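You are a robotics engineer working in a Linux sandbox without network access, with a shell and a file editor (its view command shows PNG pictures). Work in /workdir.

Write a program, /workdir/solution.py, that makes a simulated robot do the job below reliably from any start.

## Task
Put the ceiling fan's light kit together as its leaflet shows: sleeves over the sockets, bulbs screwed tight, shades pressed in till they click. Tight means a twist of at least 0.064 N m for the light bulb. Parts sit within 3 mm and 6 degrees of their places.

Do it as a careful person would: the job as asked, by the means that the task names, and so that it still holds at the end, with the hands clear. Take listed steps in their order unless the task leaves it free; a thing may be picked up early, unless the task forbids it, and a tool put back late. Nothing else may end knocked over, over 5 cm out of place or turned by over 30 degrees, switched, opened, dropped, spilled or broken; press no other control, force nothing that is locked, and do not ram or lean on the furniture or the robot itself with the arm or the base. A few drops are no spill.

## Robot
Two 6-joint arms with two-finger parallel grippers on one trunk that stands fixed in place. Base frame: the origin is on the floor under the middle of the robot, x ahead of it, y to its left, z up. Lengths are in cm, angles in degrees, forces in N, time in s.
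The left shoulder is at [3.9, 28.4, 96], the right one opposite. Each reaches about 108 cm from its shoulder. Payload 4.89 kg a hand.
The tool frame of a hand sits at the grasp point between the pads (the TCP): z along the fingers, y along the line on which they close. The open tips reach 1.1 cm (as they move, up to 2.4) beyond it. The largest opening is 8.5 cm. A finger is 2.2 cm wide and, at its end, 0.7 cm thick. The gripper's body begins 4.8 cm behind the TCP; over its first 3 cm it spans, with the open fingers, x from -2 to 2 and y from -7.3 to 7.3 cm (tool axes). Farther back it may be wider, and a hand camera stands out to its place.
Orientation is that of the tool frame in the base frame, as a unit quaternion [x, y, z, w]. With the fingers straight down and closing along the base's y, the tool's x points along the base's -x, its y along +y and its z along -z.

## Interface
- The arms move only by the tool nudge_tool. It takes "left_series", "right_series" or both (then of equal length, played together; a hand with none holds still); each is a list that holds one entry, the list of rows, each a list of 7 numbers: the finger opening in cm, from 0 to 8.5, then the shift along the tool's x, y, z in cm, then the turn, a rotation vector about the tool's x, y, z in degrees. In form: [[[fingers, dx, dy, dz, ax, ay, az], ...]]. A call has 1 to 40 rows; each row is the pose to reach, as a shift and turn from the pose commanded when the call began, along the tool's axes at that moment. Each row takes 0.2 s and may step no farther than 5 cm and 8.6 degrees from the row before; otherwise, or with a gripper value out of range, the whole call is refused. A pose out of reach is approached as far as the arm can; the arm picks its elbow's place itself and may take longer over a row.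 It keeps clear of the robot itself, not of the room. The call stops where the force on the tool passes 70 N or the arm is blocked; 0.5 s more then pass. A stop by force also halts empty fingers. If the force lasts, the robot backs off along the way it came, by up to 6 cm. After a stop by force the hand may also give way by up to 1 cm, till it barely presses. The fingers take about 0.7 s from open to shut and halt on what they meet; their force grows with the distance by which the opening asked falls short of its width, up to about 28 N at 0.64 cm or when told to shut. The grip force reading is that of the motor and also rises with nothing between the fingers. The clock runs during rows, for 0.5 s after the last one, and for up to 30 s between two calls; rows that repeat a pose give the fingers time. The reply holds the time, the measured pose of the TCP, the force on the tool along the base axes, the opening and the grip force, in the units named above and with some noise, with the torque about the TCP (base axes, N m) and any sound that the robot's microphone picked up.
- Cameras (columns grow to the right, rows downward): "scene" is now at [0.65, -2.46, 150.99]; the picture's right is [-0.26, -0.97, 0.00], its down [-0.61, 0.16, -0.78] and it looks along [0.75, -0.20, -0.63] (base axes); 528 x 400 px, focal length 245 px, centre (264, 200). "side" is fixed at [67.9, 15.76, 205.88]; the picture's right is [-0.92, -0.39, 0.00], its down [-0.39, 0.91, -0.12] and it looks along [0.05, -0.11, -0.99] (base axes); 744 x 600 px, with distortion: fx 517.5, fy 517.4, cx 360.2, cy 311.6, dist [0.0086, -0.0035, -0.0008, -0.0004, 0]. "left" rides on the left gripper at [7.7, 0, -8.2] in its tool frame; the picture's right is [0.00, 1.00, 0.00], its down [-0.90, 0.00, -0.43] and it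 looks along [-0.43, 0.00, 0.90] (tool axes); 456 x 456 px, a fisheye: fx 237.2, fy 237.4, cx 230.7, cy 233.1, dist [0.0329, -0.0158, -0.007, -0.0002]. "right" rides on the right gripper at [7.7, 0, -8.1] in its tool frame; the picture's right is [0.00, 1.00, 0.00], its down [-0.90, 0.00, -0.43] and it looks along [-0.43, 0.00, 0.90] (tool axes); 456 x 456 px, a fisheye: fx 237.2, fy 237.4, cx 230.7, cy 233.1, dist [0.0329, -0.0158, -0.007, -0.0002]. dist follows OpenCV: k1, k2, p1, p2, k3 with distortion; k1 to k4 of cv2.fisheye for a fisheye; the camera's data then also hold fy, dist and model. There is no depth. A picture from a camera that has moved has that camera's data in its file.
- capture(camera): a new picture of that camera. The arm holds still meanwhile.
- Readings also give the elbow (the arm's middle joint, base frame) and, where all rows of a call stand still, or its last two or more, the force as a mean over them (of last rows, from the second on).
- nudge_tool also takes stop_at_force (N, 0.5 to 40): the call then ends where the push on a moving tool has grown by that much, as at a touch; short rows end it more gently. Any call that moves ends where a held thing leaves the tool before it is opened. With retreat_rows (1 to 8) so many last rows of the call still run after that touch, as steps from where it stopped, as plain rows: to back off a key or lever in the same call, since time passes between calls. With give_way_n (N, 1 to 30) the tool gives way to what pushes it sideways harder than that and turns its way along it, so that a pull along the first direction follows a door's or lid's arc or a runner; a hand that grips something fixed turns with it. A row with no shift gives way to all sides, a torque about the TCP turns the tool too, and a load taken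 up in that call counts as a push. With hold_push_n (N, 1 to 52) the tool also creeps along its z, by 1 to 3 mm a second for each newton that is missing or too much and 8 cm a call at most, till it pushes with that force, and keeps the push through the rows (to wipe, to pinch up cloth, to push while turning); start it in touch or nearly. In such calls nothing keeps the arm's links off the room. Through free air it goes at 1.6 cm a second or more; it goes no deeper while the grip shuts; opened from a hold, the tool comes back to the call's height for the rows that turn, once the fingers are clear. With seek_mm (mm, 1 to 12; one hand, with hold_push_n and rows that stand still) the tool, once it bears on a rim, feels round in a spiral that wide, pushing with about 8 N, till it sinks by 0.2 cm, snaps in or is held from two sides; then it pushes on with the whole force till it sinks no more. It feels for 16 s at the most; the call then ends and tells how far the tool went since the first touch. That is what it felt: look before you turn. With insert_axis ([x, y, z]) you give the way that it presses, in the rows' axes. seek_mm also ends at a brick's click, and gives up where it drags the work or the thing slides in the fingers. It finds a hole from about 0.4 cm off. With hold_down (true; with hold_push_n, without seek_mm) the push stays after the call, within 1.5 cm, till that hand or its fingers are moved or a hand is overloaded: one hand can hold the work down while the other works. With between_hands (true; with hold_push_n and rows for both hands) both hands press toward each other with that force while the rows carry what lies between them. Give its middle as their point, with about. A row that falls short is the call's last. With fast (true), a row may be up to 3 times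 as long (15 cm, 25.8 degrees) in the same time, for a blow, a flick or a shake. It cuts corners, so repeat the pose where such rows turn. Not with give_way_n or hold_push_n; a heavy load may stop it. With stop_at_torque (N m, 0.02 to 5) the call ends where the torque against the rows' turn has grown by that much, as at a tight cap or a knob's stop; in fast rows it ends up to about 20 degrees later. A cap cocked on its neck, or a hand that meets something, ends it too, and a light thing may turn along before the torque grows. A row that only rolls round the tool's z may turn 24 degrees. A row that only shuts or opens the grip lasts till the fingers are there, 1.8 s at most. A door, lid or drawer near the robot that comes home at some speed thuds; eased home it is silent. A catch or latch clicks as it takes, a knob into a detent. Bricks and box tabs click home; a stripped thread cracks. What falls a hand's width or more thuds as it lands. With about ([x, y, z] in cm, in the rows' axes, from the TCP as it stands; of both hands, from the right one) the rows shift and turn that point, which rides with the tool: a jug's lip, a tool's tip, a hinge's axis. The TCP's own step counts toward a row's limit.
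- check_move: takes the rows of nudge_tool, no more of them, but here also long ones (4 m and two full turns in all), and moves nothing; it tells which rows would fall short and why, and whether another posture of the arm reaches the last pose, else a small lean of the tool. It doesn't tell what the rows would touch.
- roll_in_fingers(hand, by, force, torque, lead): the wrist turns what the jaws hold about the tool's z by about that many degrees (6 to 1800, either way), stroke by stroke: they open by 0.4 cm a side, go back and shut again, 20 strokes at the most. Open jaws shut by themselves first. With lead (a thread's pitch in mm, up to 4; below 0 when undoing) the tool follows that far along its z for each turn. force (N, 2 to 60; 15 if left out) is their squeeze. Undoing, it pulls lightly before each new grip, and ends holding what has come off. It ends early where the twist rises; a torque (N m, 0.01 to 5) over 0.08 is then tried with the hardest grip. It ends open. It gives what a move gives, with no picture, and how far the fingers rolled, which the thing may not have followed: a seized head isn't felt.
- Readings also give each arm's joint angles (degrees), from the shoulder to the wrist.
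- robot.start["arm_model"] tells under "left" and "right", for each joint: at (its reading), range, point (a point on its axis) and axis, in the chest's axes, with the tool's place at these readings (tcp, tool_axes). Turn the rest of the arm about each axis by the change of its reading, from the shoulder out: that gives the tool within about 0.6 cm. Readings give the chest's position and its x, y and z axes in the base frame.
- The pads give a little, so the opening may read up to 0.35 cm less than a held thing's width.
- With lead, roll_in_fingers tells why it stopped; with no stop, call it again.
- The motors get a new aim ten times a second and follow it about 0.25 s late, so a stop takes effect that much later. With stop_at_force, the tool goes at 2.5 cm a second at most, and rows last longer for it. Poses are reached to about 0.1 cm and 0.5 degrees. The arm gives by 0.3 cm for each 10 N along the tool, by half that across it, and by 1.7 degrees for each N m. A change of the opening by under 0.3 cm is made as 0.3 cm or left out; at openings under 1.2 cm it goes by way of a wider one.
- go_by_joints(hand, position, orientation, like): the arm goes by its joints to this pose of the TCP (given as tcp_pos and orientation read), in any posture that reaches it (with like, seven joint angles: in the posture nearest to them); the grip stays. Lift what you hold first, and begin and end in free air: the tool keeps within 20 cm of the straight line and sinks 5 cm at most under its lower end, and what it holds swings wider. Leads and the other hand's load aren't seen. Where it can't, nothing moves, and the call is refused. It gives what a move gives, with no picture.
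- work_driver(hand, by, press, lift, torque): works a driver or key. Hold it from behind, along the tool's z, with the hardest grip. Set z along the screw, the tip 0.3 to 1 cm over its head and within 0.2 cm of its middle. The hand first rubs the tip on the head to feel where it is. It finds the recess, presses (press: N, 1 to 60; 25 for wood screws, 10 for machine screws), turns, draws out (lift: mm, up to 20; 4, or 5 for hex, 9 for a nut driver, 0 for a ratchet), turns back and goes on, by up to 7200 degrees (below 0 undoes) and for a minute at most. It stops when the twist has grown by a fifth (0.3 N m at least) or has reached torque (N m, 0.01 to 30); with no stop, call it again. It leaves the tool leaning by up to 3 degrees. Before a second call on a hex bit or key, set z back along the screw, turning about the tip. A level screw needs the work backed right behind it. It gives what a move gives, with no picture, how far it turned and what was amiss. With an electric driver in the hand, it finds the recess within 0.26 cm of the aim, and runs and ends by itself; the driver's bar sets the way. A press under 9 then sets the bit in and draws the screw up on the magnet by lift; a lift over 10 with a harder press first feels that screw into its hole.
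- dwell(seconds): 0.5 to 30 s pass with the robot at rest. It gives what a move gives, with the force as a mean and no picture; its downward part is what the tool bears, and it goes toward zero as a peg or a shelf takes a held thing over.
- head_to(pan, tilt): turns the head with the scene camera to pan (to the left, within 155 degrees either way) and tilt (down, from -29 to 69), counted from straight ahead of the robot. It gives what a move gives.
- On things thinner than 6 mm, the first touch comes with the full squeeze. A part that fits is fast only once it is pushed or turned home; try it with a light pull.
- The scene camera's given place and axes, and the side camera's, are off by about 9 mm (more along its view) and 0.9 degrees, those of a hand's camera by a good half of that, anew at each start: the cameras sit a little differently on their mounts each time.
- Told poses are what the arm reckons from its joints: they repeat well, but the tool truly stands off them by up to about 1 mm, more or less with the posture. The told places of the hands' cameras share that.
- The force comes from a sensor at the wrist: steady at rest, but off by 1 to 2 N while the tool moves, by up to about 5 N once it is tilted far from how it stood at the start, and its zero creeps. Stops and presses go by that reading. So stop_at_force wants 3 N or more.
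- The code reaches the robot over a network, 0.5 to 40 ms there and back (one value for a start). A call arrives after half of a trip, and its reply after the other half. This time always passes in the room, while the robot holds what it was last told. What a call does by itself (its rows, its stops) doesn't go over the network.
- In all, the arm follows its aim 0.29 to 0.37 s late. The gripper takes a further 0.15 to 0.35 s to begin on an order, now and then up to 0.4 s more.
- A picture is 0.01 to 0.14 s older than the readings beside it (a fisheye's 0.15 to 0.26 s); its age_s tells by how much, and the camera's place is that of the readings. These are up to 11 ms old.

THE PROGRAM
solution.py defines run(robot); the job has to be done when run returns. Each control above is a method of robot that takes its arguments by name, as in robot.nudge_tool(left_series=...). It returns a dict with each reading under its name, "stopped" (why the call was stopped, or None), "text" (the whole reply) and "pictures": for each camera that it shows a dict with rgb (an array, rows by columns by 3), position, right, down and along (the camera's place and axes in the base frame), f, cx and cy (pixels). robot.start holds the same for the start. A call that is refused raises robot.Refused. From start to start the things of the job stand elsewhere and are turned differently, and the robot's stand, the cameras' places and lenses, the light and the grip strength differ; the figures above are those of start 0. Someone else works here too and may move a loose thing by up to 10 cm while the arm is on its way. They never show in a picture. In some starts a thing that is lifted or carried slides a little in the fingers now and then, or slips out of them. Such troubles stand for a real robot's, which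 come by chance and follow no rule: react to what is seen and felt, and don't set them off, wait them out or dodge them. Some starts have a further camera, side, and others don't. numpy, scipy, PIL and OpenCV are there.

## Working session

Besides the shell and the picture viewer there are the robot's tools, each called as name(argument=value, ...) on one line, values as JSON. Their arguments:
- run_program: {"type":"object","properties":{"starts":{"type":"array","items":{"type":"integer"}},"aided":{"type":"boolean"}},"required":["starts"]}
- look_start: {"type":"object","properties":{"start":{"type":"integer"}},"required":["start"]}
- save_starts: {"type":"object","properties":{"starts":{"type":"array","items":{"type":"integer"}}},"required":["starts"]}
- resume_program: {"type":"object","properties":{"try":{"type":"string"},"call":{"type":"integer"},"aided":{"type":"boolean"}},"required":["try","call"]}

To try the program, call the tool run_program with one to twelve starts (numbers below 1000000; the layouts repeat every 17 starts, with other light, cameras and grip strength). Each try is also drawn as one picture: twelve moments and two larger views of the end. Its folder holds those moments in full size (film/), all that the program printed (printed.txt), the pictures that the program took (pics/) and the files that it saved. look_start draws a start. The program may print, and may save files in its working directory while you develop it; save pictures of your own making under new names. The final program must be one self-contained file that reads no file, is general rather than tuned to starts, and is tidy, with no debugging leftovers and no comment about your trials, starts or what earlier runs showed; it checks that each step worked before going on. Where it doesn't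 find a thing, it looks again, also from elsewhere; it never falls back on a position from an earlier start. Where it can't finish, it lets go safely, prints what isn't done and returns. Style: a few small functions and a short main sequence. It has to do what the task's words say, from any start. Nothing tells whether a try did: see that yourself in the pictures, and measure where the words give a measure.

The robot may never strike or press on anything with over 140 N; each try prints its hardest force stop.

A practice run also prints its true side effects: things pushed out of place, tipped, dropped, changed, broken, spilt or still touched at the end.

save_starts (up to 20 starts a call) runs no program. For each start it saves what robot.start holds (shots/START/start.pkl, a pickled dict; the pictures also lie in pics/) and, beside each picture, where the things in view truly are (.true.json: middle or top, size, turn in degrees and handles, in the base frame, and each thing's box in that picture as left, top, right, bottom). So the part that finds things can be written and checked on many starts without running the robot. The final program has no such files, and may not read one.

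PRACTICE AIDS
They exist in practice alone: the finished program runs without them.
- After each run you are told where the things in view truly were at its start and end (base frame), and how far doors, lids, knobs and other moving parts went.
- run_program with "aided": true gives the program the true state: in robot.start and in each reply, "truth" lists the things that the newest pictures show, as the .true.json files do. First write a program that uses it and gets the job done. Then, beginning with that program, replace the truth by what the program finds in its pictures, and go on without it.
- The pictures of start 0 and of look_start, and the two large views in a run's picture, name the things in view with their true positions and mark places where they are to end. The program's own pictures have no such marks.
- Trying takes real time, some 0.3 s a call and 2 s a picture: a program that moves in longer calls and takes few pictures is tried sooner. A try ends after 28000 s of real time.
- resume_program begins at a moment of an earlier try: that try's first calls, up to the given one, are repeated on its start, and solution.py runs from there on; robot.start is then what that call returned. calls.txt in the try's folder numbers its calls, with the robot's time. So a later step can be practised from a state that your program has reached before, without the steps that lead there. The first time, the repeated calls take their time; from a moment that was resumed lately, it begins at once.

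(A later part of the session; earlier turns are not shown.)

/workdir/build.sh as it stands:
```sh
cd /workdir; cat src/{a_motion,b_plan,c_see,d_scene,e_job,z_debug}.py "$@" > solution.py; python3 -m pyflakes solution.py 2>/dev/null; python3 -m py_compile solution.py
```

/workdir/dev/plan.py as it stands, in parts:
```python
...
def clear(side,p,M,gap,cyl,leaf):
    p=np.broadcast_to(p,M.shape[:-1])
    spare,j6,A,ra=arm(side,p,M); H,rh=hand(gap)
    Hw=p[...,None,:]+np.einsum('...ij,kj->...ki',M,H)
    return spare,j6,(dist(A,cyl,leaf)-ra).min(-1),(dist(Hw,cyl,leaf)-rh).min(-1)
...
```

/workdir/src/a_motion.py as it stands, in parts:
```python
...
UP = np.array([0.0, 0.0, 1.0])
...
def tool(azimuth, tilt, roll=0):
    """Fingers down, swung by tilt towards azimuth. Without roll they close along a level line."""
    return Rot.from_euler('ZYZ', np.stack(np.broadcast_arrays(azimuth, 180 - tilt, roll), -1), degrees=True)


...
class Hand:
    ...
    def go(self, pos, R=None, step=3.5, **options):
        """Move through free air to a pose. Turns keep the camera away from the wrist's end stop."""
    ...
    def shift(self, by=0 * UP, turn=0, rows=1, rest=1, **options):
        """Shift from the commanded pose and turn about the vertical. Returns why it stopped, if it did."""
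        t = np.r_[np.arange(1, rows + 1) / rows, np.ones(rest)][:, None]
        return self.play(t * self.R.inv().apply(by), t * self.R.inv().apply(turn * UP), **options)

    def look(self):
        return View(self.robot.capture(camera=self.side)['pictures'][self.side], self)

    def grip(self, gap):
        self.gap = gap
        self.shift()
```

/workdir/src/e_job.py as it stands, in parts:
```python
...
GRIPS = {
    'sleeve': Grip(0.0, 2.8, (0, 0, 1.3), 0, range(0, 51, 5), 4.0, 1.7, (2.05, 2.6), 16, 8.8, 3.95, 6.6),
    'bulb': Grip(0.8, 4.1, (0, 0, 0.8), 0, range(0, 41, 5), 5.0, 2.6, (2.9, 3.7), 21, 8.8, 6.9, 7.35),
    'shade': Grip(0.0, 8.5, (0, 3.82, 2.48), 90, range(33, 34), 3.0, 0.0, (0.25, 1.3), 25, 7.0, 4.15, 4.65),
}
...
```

```bash
cd /workdir && for r in 011 012 013 014 017; do echo == $r; sed -n '/^def run/,$p' runs/${r}_start0/solution.py | head -48 | cut -c1-190; done | head -150; grep -v "^   " runs/025_start17/log.txt | sed -n '/^38[0-9] /,/^402 /p' | cut -c1-140 | head -30
```

```text
== 011
def run(robot):
    R = Hand(robot, 'right')
    Q = tool(0, TILT, 90); z = Q.apply([0, 0, 1]); c = np.array([77.15, -9.6, 90.0]); g = np.array([-4.95, 0, 8.55])
    R.go(c + g - 5 * z, Q, gap=3); R.go(c + g, step=1, stop_at_force=4); R.log('in')
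    R.go(gap=0, hold=2); R.log('grip'); r = robot.capture(camera='right')
    d = np.array([np.sin(np.radians(ANG)), 0, -np.cos(np.radians(ANG))]); n = 0
    for k in range(20):
        r = R.go(R.p + 0.15 * d, hold=3, stop_at_force=35); show(R, r)
        if n or 'heard' in r['text']: n += 1
        if n > 1 or R.F[2] > FMAX: break
    R.shot('pushed')
    for k in range(20):
        r = R.go(R.p - (0.3 if R.F[2] > 6 else 0.1) * d, hold=3, stop_at_force=35); show(R, r)
        if R.F[2] < -6: break
    R.go(gap=2.5, hold=2, stop_at_force=35); R.sync(); R.go(R.p - 5 * z); R.shot('left'); r = robot.capture(camera='right'); print(tr(r, 'shade'), tr(r, 'fitter'))
== 012
def run(robot):
    R = Hand(robot, 'right')
    Q = tool(0, TILT, 90); z = Q.apply([0, 0, 1]); c = np.array([77.15, -9.6, 90.0]); g = np.array([-4.8, 0, 8.55])
    R.go(c + g - 5 * z, Q, gap=3); R.go(c + g, step=1, stop_at_force=4); R.log('in')
    R.go(gap=0, hold=2); R.log('grip'); r = robot.capture(camera='right')
    d = np.array([np.sin(np.radians(ANG)), 0, -np.cos(np.radians(ANG))]); n = 0
    for k in range(20):
        r = R.go(R.p + (0.15 if k > 2 else 0.3) * d, hold=3, stop_at_force=35); show(R, r)
        if n or 'heard' in r['text']: n += 1
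        if n > 1 or R.F[2] > FMAX: break
    R.shot('pushed')
    for k in range(20):
        r = R.go(R.p - (0.4 if R.F[2] > 6 else 0.15) * d, hold=3, stop_at_force=35); show(R, r)
        if R.F[2] < -8 or R.mp[2] > 98.9: break
    show(R, R.go(gap=2.5, hold=2, stop_at_force=35)); R.sync(); show(R, R.go(R.p - 5 * z)); R.shot('left'); r = robot.capture(camera='right'); print(tr(r, 'shade'), tr(r, 'fitter'))
== 013
def run(robot):
    R = Hand(robot, 'right')
    Q = tool(0, TILT, 90); z = Q.apply([0, 0, 1]); c = np.array([77.15, -9.6, 90.0]); g = np.array([-4.8, 0, 8.55])
    R.go(c + g - 5 * z, Q, gap=3); R.go(c + g, step=1, stop_at_force=4); R.log('in')
    R.go(gap=0, hold=2); R.log('grip'); r = robot.capture(camera='right')
    d = np.array([np.sin(np.radians(ANG)), 0, -np.cos(np.radians(ANG))]); n = 0
    for k in range(20):
        r = R.go(R.p + (0.2 if k > 2 else 0.4) * d, hold=3, stop_at_force=35); show(R, r)
        if n or 'heard' in r['text']: n += 1
        if n > 1 or R.F[2] > FMAX: break
    R.shot('pushed')
    for k in range(20):
        r = R.go(R.p - (0.4 if R.F[2] > 6 else 0.15) * d, hold=3, stop_at_force=35); show(R, r)
        if R.F[2] < -8 or R.mp[2] > 98.9: break
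    show(R, R.go(gap=2.5, hold=2, stop_at_force=35)); R.sync(); show(R, R.go(R.p - 5 * z)); R.shot('left'); r = robot.capture(camera='right'); print(tr(r, 'shade'), tr(r, 'fitter'))
== 014
def run(robot):
    R = Hand(robot, 'right')
    R.go(R.p + [0, 0, 3]); s = np.array([77.15, -9.6, 0])
    R.go(s + [0, 0, 106], down(0), gap=8.5, hold=2)
    R.go(s + [0, 0, 101])
    r = R.go(s + [0, 0, 98], step=0.15, stop_at_force=4); r = robot.capture(camera='right')
    for k in range(16):
        r = R.go(R.p - [0, 0, 0.3], hold=2, stop_at_force=35); brief(R, r)
        if heard(r) or R.F[2] > 45: break
    R.shot('pushed')
    r = R.go(s + [0, 0, 106]); brief(R, r); R.sync()
    pull(R, s)
== 017
def run(robot):
    R = Hand(robot, 'right'); r = robot.capture(camera='right'); print(tr(r, 'shade'), tr(r, 'bulb'), tr(r, 'fitter'))
    R.go(R.p + [0, 0, 3]); s = np.array([77.3, -9.52, 98.65])
    Q = down(0, TILT); tip = Q.apply([1.1, 0, 1.1]); print(tip)
    R.go(s - tip + [0, 0, 6], Q, gap=8.5, hold=2)
    R.go(s - tip + [0, 0, 1.2])
    r = R.go(s - tip - [0, 0, 2], step=0.15, stop_at_force=4); r = robot.capture(camera='right'); R.shot('touch')
    for k in range(16):
        r = R.go(R.p - [0, 0, 0.3], hold=2, stop_at_force=35); brief(R, r); print('    ', tr(r, 'bulb')[:1])
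        if R.F[2] > 45: break
    R.shot('pushed')
    r = R.go(R.p + [0, 0, 6]); brief(R, r); R.sync()
    pull(R, [77.3, -9.55], lim=6)
380 t866 r put_on/hover/go [70.24 -54.78 110.79] zyz [ 21 147  90] F [ 0.   0.3 -2.5] tw 0.02 w 0.59 
381 t870 r put_on/hover/go [73.09 -11.59 110.72] zyz [ 16 147  90] F [ 0.7 -0.1 -2.2] tw -0.03 w 0.59 
382 picture 382_fetch_and_put_on_put_on
>> fitter [-0.08 -0.00 -0.04] 0.70 1.84
>> sag [0.04 -0.07 0.02] 0.48
383 t872 r fetch_and_put_on/put_on/go [73.01 -11.69 107.94] zyz [ 16 147  90] F [ 0.3 -0.2 -2.1] tw -0.01 w 0.59 
384 t876 r fetch_and_put_on/put_on/go [72.81 -11.56 101.22] zyz [ 16 147  90] F [ 0.2 -0.2 -1.5] tw -0.02 w 0.59 
385 t879 r put_on/lower/shift [72.76 -11.54 99.28] zyz [ 16 147  90] F [ 0.7 -0.1  0.3] tw 0.00 w 0.59  the force on the tool changed by as 
386 t883 r put_on/lower/shift [72.83 -11.50 98.34] zyz [ 15 147  88] F [ 0.8 -0.7  0.7] tw 0.00 w 0.59  it sank and bears again, or is held 
>> lowered 4.12 4.15 stopped in row 2 (right hand): it sank and bears again, or is held from two sides; the commanded pose is now the measur
387 t885 r let_go/grip/shift [72.83 -11.50 98.34] zyz [ 15 147  88] F [ 0.6 -0.6 -0.5] tw 0.01 w 3.0 
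388 t886 r put_on/let_go/go [70.73 -12.09 101.67] zyz [ 15 147  88] F [ 0.5 -0.1 -1.5] tw 0.00 w 3.0 
389 t888 r click_shade/hover/go [70.75 -12.08 106.81] zyz [ 15 147  88] F [ 0.7 -0.5 -1.4] tw -0.00 w 3.0 
390 t889 r click_shade/hover/go [70.76 -12.09 106.68] zyz [ 15 147  88] F [ 0.3 -0.3 -1.4] tw -0.02 w 3.0 
391 t893 r click_shade/hover/go [77.81 -10.18 106.81] zyz [ 15 160   1] F [ 0.  -0.2 -0.6] tw 0.01 w 8.51 
392 picture 392_install_click_shade
>> on socket 3 [0.08 -0.07] 0.95
393 t895 r install/click_shade/go [77.94 -10.22 100.82] zyz [ 15 160   1] F [ 0.1 -0.5 -0.5] tw -0.01 w 8.51 
394 t896 r click_shade/press/shift [77.94 -10.22 100.83] zyz [ 15 160   1] F [ 0.  -0.1 -0.2] tw 0.01 w 8.51 
395 t898 r click_shade/press/shift [77.95 -10.22 100.07] zyz [ 15 160   0] F [ 0.4 -0.5  1.1] tw -0.01 w 8.51  the force on the tool changed
396 t900 r click_shade/press/shift [77.95 -10.26 100.02] zyz [ 15 160   0] F [ 0.9 -0.7  4.5] tw -0.07 w 8.51 
397 t901 r click_shade/press/shift [77.91 -10.23 99.95] zyz [ 14 160  -1] F [ 0.5 -1.   6.9] tw -0.12 w 8.55 
398 t902 r click_shade/press/shift [77.93 -10.35 99.85] zyz [ 13 160  -2] F [ 1.2 -2.7 10.3] tw -0.20 w 8.58 
399 t903 r click_shade/press/shift [77.91 -10.42 99.79] zyz [ 12 160  -3] F [ 1.7 -3.7 13. ] tw -0.20 w 8.58 
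400 t904 r click_shade/press/shift [77.95 -10.46 99.73] zyz [ 12 160  -3] F [ 1.6 -5.4 16.8] tw -0.20 w 8.58 
401 t905 r click_shade/press/shift [77.94 -10.47 99.57] zyz [ 11 160  -4] F [ 3.1 -4.8 18.9] tw -0.38 w 8.7 
402 t906 r click_shade/press/shift [77.94 -10.46 99.55] zyz [ 10 160  -5] F [ 2.2 -6.8 22.5] tw -0.41 w 8.7 
```

```bash
cd /workdir && cat > /tmp/x.py <<'E'


def run(robot):
    np.set_printoptions(precision=2, suppress=True)
    h = Hand(robot, 'right')
    c = np.array([77.22, -10.12, 85.8 + 12.85])
    def shade():
        return [(t['centre'], t['tilt']) for t in h.reply['truth'] if 'shade' in t['name'] and abs(t['centre'][0] - 77.2) < 2 and abs(t['centre'][1] + 10) < 2]
    h.look()
    for gap, d, tilt, deep in ((8.5, -1.5, 20, 0), (8.5, 1.5, 20, 0), (8.5, -1.1, 0, 0), (7.4, 0, 20, 0.7)):
        R = tool(15, tilt); ahead = np.array([np.cos(np.radians(15)), np.sin(np.radians(15)), 0]); side = R.apply([0, 1, 0])
        h.gap = gap
        for dy in (-0.3, -0.15, 0, 0.15, 0.3):
            p = c + d * ahead + dy * side - R.apply([1.1, 0, 1.1 if gap > 8 else 1.5])
            h.go(p + 0.8 * UP, R); h.shift(rest=2); F0, T0 = h.force, np.array(h.reply['right_wrist_torque'])
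            h.shift(-(1.5 + 2 * deep) * UP, rows=12, stop_at_force=4); z0 = h.pos[2]
            for k in range(8):
                h.shift(-0.25 * UP)
                if (h.force - F0)[2] > 12: break
            F, T = h.force - F0, np.array(h.reply['right_wrist_torque']) - T0
            print(gap, d, tilt, dy, f'touch {z0 - p[2]:.2f} end {h.pos[2] - p[2]:.2f} F', np.array([F @ ahead, F @ side, F[2]]), f'lever {100 * (T @ ahead) / F[2]:.1f}', h.width, shade(), h.sounds)
            h.go(np.r_[h.pos[:2], p[2] + 0.8])
E
bash build.sh /tmp/x.py
```

```text
(no output)
```

resume_program(try="025_start17", call=392, aided=true)

```text
start 17: the program crashed; ended at 904 s after 9 calls; force stops 0; side effects: fan shade2 is still touched; picture: runs/029_start17/film.png
truly, at the start (base frame, cm): fan light fitter middle [81.9, -18.0, 89.6], turned -102.0 degrees; socket sleeve middle [71.0, 16.3, 87.5], turned -15.0 degrees; socket sleeve middle [69.5, 10.3, 87.5], turned -11.0 degrees; socket sleeve middle [100.6, 15.0, 87.5], turned -28.0 degrees; light bulb middle [71.6, 3.9, 90.5], turned -9.0 degrees; bell shade middle [74.9, -38.2, 90.2], turned 5.0 degrees; light bulb middle [78.0, 2.9, 90.5], turned -9.0 degrees; bell shade middle [94.4, -37.1, 90.2], turned -7.0 degrees; light bulb middle [84.4, 1.8, 90.5], turned -9.0 degrees; bell shade middle [74.6, -53.0, 90.2], turned -26.0 degrees; light kit leaflet middle [84.9, 38.7, 99.1], turned -90.0 degrees; bulb holder middle [78.0, 2.9, 86.9], turned -99.0 degrees
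truly, at the end (base frame, cm): fan light fitter middle [81.6, -18.5, 89.6], turned -104.0 degrees; socket sleeve middle [77.3, -10.2, 91.5], turned -16.0 degrees; socket sleeve middle [87.6, -20.0, 91.5], turned 54.0 degrees; socket sleeve middle [74.0, -24.0, 91.5], turned -91.0 degrees; light bulb middle [87.6, -20.0, 96.0], turned 73.0 degrees; bell shade middle [87.6, -20.0, 94.2], turned 58.0 degrees; light bulb middle [77.3, -10.2, 96.0], turned 76.0 degrees; bell shade middle [94.4, -37.1, 90.2], turned -7.0 degrees; light bulb middle [74.0, -24.0, 96.0], turned 38.0 degrees; bell shade middle [77.3, -10.1, 94.4], turned -31.0 degrees; bulb holder middle [78.0, 2.8, 86.9], turned -99.0 degrees; hall chest first centre drawer middle [79.9, -3.0, 72.1], slid to 0.0 (shut 0.0, open 30.0); hall chest first right drawer middle [79.9, -45.0, 72.1], slid to 0.0 (shut 0.0, open 30.0)
truly, parts that move: hall chest first centre drawer slides from 0 (shut) to 300 (open) mm: 0 at the start, 0 to 0 on the way, 0 at the end; hall chest first left drawer slides from 0 (shut) to 300 (open) mm: 0 at the start, 0 to 0 on the way, 0 at the end; hall chest second centre drawer slides from 0 (shut) to 300 (open) mm: 0 at the start, 0 to 0 on the way, 0 at the end; hall chest first right drawer slides from 0 (shut) to 300 (open) mm: 0 at the start, 0 to 0 on the way, 0 at the end; hall chest second right drawer slides from 0 (shut) to 300 (open) mm: 0 at the start, 0 to 0 on the way, 0 at the end
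8.5 -1.5 20 -0.3 touch -0.04 end -0.16 F [-0.88 -0.18 16.1 ] lever -0.9 8.55 [([77.4, -10.2, 94.3], 0)] []
Traceback (most recent call last):
  File "solution.py", line 871, in run
    h.go(np.r_[h.pos[:2], p[2] + 0.8])
    ~~~~^^^^^^^^^^^^^^^^^^^^^^^^^^^^^^
  File "solution.py", line 74, in go
    raise Setback(f'the {self.side} hand did not get there: {stopped}')
<run_path>.Setback: the right hand did not get there:
```

```bash
cd /workdir && sed -i 's/h.go(np.r_\[h.pos\[:2\], p\[2\] + 0.8\])/h.shift((1.5 + 2 * deep) * UP, rows=4)/' /tmp/x.py && bash build.sh /tmp/x.py
```

```text
(no output)
```

resume_program(try="025_start17", call=392, aided=true)

```text
start 17: the program ran to its end; ended at 1159 s after 189 calls; force stops 0; side effects: none; picture: runs/030_start17/film.png
truly, at the start (base frame, cm): fan light fitter middle [81.9, -18.0, 89.6], turned -102.0 degrees; socket sleeve middle [71.0, 16.3, 87.5], turned -15.0 degrees; socket sleeve middle [69.5, 10.3, 87.5], turned -11.0 degrees; socket sleeve middle [100.6, 15.0, 87.5], turned -28.0 degrees; light bulb middle [71.6, 3.9, 90.5], turned -9.0 degrees; bell shade middle [74.9, -38.2, 90.2], turned 5.0 degrees; light bulb middle [78.0, 2.9, 90.5], turned -9.0 degrees; bell shade middle [94.4, -37.1, 90.2], turned -7.0 degrees; light bulb middle [84.4, 1.8, 90.5], turned -9.0 degrees; bell shade middle [74.6, -53.0, 90.2], turned -26.0 degrees; light kit leaflet middle [84.9, 38.7, 99.1], turned -90.0 degrees; bulb holder middle [78.0, 2.9, 86.9], turned -99.0 degrees
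truly, at the end (base frame, cm): fan light fitter middle [81.6, -18.6, 89.6], turned -104.0 degrees; socket sleeve middle [77.3, -10.2, 91.5], turned -16.0 degrees; socket sleeve middle [87.6, -20.0, 91.5], turned 54.0 degrees; socket sleeve middle [74.0, -24.0, 91.5], turned -91.0 degrees; light bulb middle [87.6, -20.0, 96.0], turned 73.0 degrees; bell shade middle [87.6, -20.0, 94.2], turned 58.0 degrees; light bulb middle [77.3, -10.2, 96.0], turned 76.0 degrees; bell shade middle [94.4, -37.1, 90.2], turned -7.0 degrees; light bulb middle [74.0, -24.0, 96.0], turned 38.0 degrees; bell shade middle [77.3, -10.2, 94.3], turned -31.0 degrees; bulb holder middle [78.0, 2.8, 86.9], turned -99.0 degrees; hall chest first centre drawer middle [79.9, -3.0, 72.1], slid to 0.0 (shut 0.0, open 30.0)
truly, parts that move: hall chest first centre drawer slides from 0 (shut) to 300 (open) mm: 0 at the start, 0 to 0 on the way, 0 at the end; hall chest first right drawer slides from 0 (shut) to 300 (open) mm: 0 at the start, 0 to 0 on the way, 0 at the end
8.5 -1.5 20 -0.3 touch -0.04 end -0.24 F [ 0.77 -3.31 13.2 ] lever -3.4 8.66 [([77.3, -10.2, 94.3], 0)] []
8.5 -1.5 20 -0.15 touch 0.00 end -0.04 F [-0.45  0.64 13.1 ] lever -0.9 8.55 [([77.4, -10.2, 94.3], 0)] []
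8.5 -1.5 20 0 touch -0.03 end -0.08 F [-0.54 -0.48 12.9 ] lever 0.7 8.55 [([77.4, -10.2, 94.3], 0)] []
8.5 -1.5 20 0.15 touch -0.01 end -0.09 F [-0.08 -0.29 12.9 ] lever 0.4 8.55 [([77.4, -10.2, 94.3], 0)] []
8.5 -1.5 20 0.3 touch -0.19 end -0.44 F [ 0.44  3.19 13.3 ] lever 1.7 8.55 [([77.3, -10.3, 94.3], 0)] []
8.5 1.5 20 -0.3 touch -0.05 end -1.03 F [-0.23 -0.46 12.6 ] lever -0.8 8.81 [([77.5, -10.2, 94.3], 1)] []
8.5 1.5 20 -0.15 touch 0.00 end -0.23 F [ 0.12  2.76 12.9 ] lever 2.5 8.7 [([77.4, -10.2, 94.3], 0)] []
8.5 1.5 20 0 touch -0.02 end -0.22 F [-0.75  3.   13.2 ] lever 2.7 8.7 [([77.4, -10.2, 94.3], 0)] []
8.5 1.5 20 0.15 touch 0.00 end -0.20 F [-0.29  2.77 14.3 ] lever 2.0 8.58 [([77.4, -10.2, 94.3], 0)] []
8.5 1.5 20 0.3 touch -0.15 end -0.32 F [ 0.29  2.61 14.3 ] lever 2.3 8.55 [([77.4, -10.3, 94.3], 0)] []
8.5 -1.1 0 -0.3 touch -0.04 end -0.69 F [-0.08  1.26 14.4 ] lever 1.9 8.73 [([77.4, -10.2, 94.3], 0)] []
8.5 -1.1 0 -0.15 touch 0.01 end -0.72 F [-0.48  0.54 14.7 ] lever 0.0 8.77 [([77.4, -10.2, 94.3], 0)] []
8.5 -1.1 0 0 touch -0.01 end -0.72 F [-0.99  0.16 14.9 ] lever -0.4 8.81 [([77.4, -10.2, 94.3], 0)] []
8.5 -1.1 0 0.15 touch -0.07 end -0.69 F [-1.19 -1.34 12.6 ] lever -1.6 8.77 [([77.4, -10.2, 94.3], 0)] []
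8.5 -1.1 0 0.3 touch -0.04 end -0.66 F [-0.34 -1.26 12.3 ] lever -2.4 8.7 [([77.4, -10.2, 94.3], 0)] []
7.4 0 20 -0.3 touch -0.47 end -2.03 F [ 0.28 -0.49  6.8 ] lever -0.3 7.47 [([77.3, -10.2, 94.3], 0)] []
7.4 0 20 -0.15 touch -0.52 end -2.41 F [0.56 0.16 2.  ] lever -0.1 7.36 [([77.4, -10.2, 94.3], 0)] []
7.4 0 20 0 touch -0.49 end -1.95 F [0.44 0.09 9.1 ] lever -0.2 7.44 [([77.3, -10.2, 94.3], 0)] []
7.4 0 20 0.15 touch -0.47 end -1.89 F [0.32 0.02 9.7 ] lever 0.4 7.36 [([77.3, -10.2, 94.3], 0)] []
7.4 0 20 0.3 touch -0.44 end -1.57 F [ 0.58 -1.3  15.1 ] lever -1.9 7.33 [([77.3, -10.2, 94.3], 0)] []
```

```bash
cd /workdir && cat > /tmp/x.py <<'E'


def run(robot):
    np.set_printoptions(precision=2, suppress=True)
    h = Hand(robot, 'right')
    def shade():
        return [(t['centre'], t['tilt']) for t in h.reply['truth'] if 'shade' in t['name'] and abs(t['centre'][0] - 77.2) < 3 and abs(t['centre'][1] + 10) < 3]
    def centre():
        h.look(); h.shift(); return np.r_[shade()[0][0][:2], 85.8 + 12.85] - [0.1, -0.05, 0]
    def pull():
        g, R = GRIPS['shade'], tool(15, 33, 90)
        h.go(np.r_[h.pos[:2], 107]); h.gap = 3; c = centre()
        p = np.r_[c[:2], 85.8 + 4.0 + g.height] - R.apply(g.offset)
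        h.go(np.r_[p[:2], 107], R); h.go(p - 4 * R.apply(UP), R); h.go(p, R, step=0.5); h.grip(0); h.sounds.clear(); F0 = h.force; most = 0
        for k in range(12):
            h.shift(0.2 * UP); most = max(most, (F0 - h.force)[2])
            if h.sounds: break
        print('    pulled', k, round(most, 1), h.sounds)
        h.shift(-(0.2 * k + 0.5) * UP, rows=10, stop_at_force=4); h.grip(3); h.go(h.pos - 4 * R.apply(UP)); h.go(np.r_[h.pos[:2], 107]); h.sounds.clear()
    for gap, d, tilt in ((8.5, -1.8, 20), (8.0, 0, 20), (8.5, -1.8, 35), (8.0, 0, 35)):
        R = tool(15, tilt); ahead = np.array([np.cos(np.radians(15)), np.sin(np.radians(15)), 0]); side = R.apply([0, 1, 0])
        for dy in (-0.25, 0, 0.25):
            h.gap = gap; h.go(np.array([77.5, -10.2, 107]), R)
            p = centre() + d * ahead + dy * side - R.apply([1.1, 0, 1.1 if gap > 8 else 1.3])
            h.go(p + 0.8 * UP, R); h.shift(rest=2); F0, T0 = h.force, np.array(h.reply['right_wrist_torque'])
            h.shift(-2.5 * UP, rows=14, stop_at_force=4); z0 = h.pos[2]; seq = []
            for k in range(24):
                h.shift(-0.25 * UP); F = h.force - F0; seq.append(f'{F[2]:.0f}/{F @ side:.0f}')
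                if F[2] > 42 or h.sounds or h.pos[2] < p[2] - 3: break
            print(gap, d, tilt, dy, f'end {h.pos[2] - p[2]:.2f}', *seq, shade(), h.sounds)
            h.shift(3.5 * UP, rows=8)
            if h.sounds: pull()
E
bash build.sh /tmp/x.py
```

```text
(no output)
```

resume_program(try="025_start17", call=392, aided=true)

```text
start 17: the program ran to its end; ended at 1390 s after 334 calls; force stops 0; side effects: none; picture: runs/031_start17/film.png
truly, at the start (base frame, cm): fan light fitter middle [81.9, -18.0, 89.6], turned -102.0 degrees; socket sleeve middle [71.0, 16.3, 87.5], turned -15.0 degrees; socket sleeve middle [69.5, 10.3, 87.5], turned -11.0 degrees; socket sleeve middle [100.6, 15.0, 87.5], turned -28.0 degrees; light bulb middle [71.6, 3.9, 90.5], turned -9.0 degrees; bell shade middle [74.9, -38.2, 90.2], turned 5.0 degrees; light bulb middle [78.0, 2.9, 90.5], turned -9.0 degrees; bell shade middle [94.4, -37.1, 90.2], turned -7.0 degrees; light bulb middle [84.4, 1.8, 90.5], turned -9.0 degrees; bell shade middle [74.6, -53.0, 90.2], turned -26.0 degrees; light kit leaflet middle [84.9, 38.7, 99.1], turned -90.0 degrees; bulb holder middle [78.0, 2.9, 86.9], turned -99.0 degrees
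truly, at the end (base frame, cm): fan light fitter middle [81.6, -18.0, 89.6], turned -105.0 degrees; socket sleeve middle [77.6, -9.6, 91.5], turned -13.0 degrees; socket sleeve middle [87.7, -19.7, 91.5], turned 44.0 degrees; socket sleeve middle [73.8, -23.2, 91.5], turned -94.0 degrees; light bulb middle [87.6, -19.7, 96.0], turned 71.0 degrees; bell shade middle [87.6, -19.7, 94.2], turned 56.0 degrees; light bulb middle [77.7, -9.5, 96.0], turned 74.0 degrees; bell shade middle [94.4, -37.1, 90.2], turned -7.0 degrees; light bulb middle [73.9, -23.2, 96.0], turned 36.0 degrees; bell shade middle [77.7, -9.5, 94.3], turned -14.0 degrees; bulb holder middle [78.0, 2.8, 86.9], turned -99.0 degrees; hall chest first centre drawer middle [79.9, -3.0, 72.1], slid to 0.0 (shut 0.0, open 30.0)
truly, parts that move: hall chest first centre drawer slides from 0 (shut) to 300 (open) mm: 0 at the start, 0 to 0 on the way, 0 at the end; hall chest first right drawer slides from 0 (shut) to 300 (open) mm: 0 at the start, 0 to 0 on the way, 0 at the end; hall chest second centre drawer slides from 0 (shut) to 300 (open) mm: 0 at the start, 0 to 0 on the way, 0 at the end
8.5 -1.8 20 -0.25 end -0.23 4/2 10/3 13/2 16/1 19/2 23/2 [([77.3, -10.2, 94.2], 0)] ['heard: snap']
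    pulled 2 10.2 ['heard: pop']
8.5 -1.8 20 0 end -0.21 4/0 8/0 12/0 15/-0 19/0 23/2 [([77.4, -10.1, 94.2], 0)] ['heard: snap']
    pulled 2 11.3 ['heard: pop']
8.5 -1.8 20 0.25 end -0.30 5/-0 9/-0 12/-0 16/0 19/0 23/2 [([77.5, -10.1, 94.2], 0)] ['heard: snap']
    pulled 2 9.4 ['heard: pop']
8.0 0 20 -0.25 end -1.11 4/-1 7/-1 10/-1 1/0 3/-0 6/-0 10/-4 13/-3 16/-4 17/-7 5/-2 [([77.6, -9.9, 94.2], 0)] ['heard: snap']
    pulled 3 12.1 ['heard: pop']
8.0 0 20 0 end -1.71 3/-1 5/-1 5/-1 6/-1 10/2 14/2 16/3 8/-1 [([77.7, -9.8, 94.2], 0)] ['heard: snap']
    pulled 2 9.0 ['heard: pop']
8.0 0 20 0.25 end -0.85 4/1 7/1 10/2 13/3 7/2 [([77.8, -9.8, 94.2], 0)] ['heard: snap']
    pulled 2 9.5 ['heard: pop']
8.5 -1.8 35 -0.25 end -3.14 5/-0 7/-1 10/-0 14/-1 1/-1 1/-0 1/-1 0/-0 1/-1 2/-1 4/-1 4/-2 4/-1 [([77.3, -9.1, 94.7], 13)] []
8.5 -1.8 35 0 end -0.22 5/-0 8/-0 12/-0 15/-0 18/-0 22/-2 [([77.9, -9.7, 94.2], 0)] ['heard: snap']
    pulled 3 10.6 ['heard: pop']
8.5 -1.8 35 0.25 end -3.08 5/-0 7/-0 11/-1 16/-1 1/0 0/0 1/0 1/1 2/1 2/1 4/1 4/1 5/1 [([77.9, -10.5, 94.7], 15)] []
8.0 0 35 -0.25 end -4.03 0/-1 1/-1 1/-1 1/-1 1/0 3/1 6/1 9/2 11/2 13/3 16/4 19/5 23/7 25/8 2/-1 [([77.7, -8.9, 94.7], 14)] []
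8.0 0 35 0 end -2.80 3/-0 6/0 6/-0 7/-0 5/-1 8/0 10/0 11/1 11/0 10/-0 12/-0 11/-0 12/-0 16/-1 21/3 [([77.8, -9.7, 94.2], 0)] ['heard: snap']
    pulled 3 10.4 ['heard: pop']
8.0 0 35 0.25 end -2.81 2/-1 4/-1 6/-1 7/-1 9/-1 9/-0 10/-1 11/-1 12/-0 10/0 11/0 12/1 14/0 16/-0 18/-1 23/-0 [([77.7, -9.6, 94.2], 1)] ['heard: snap']
    pulled 3 10.4 ['heard: pop']
```

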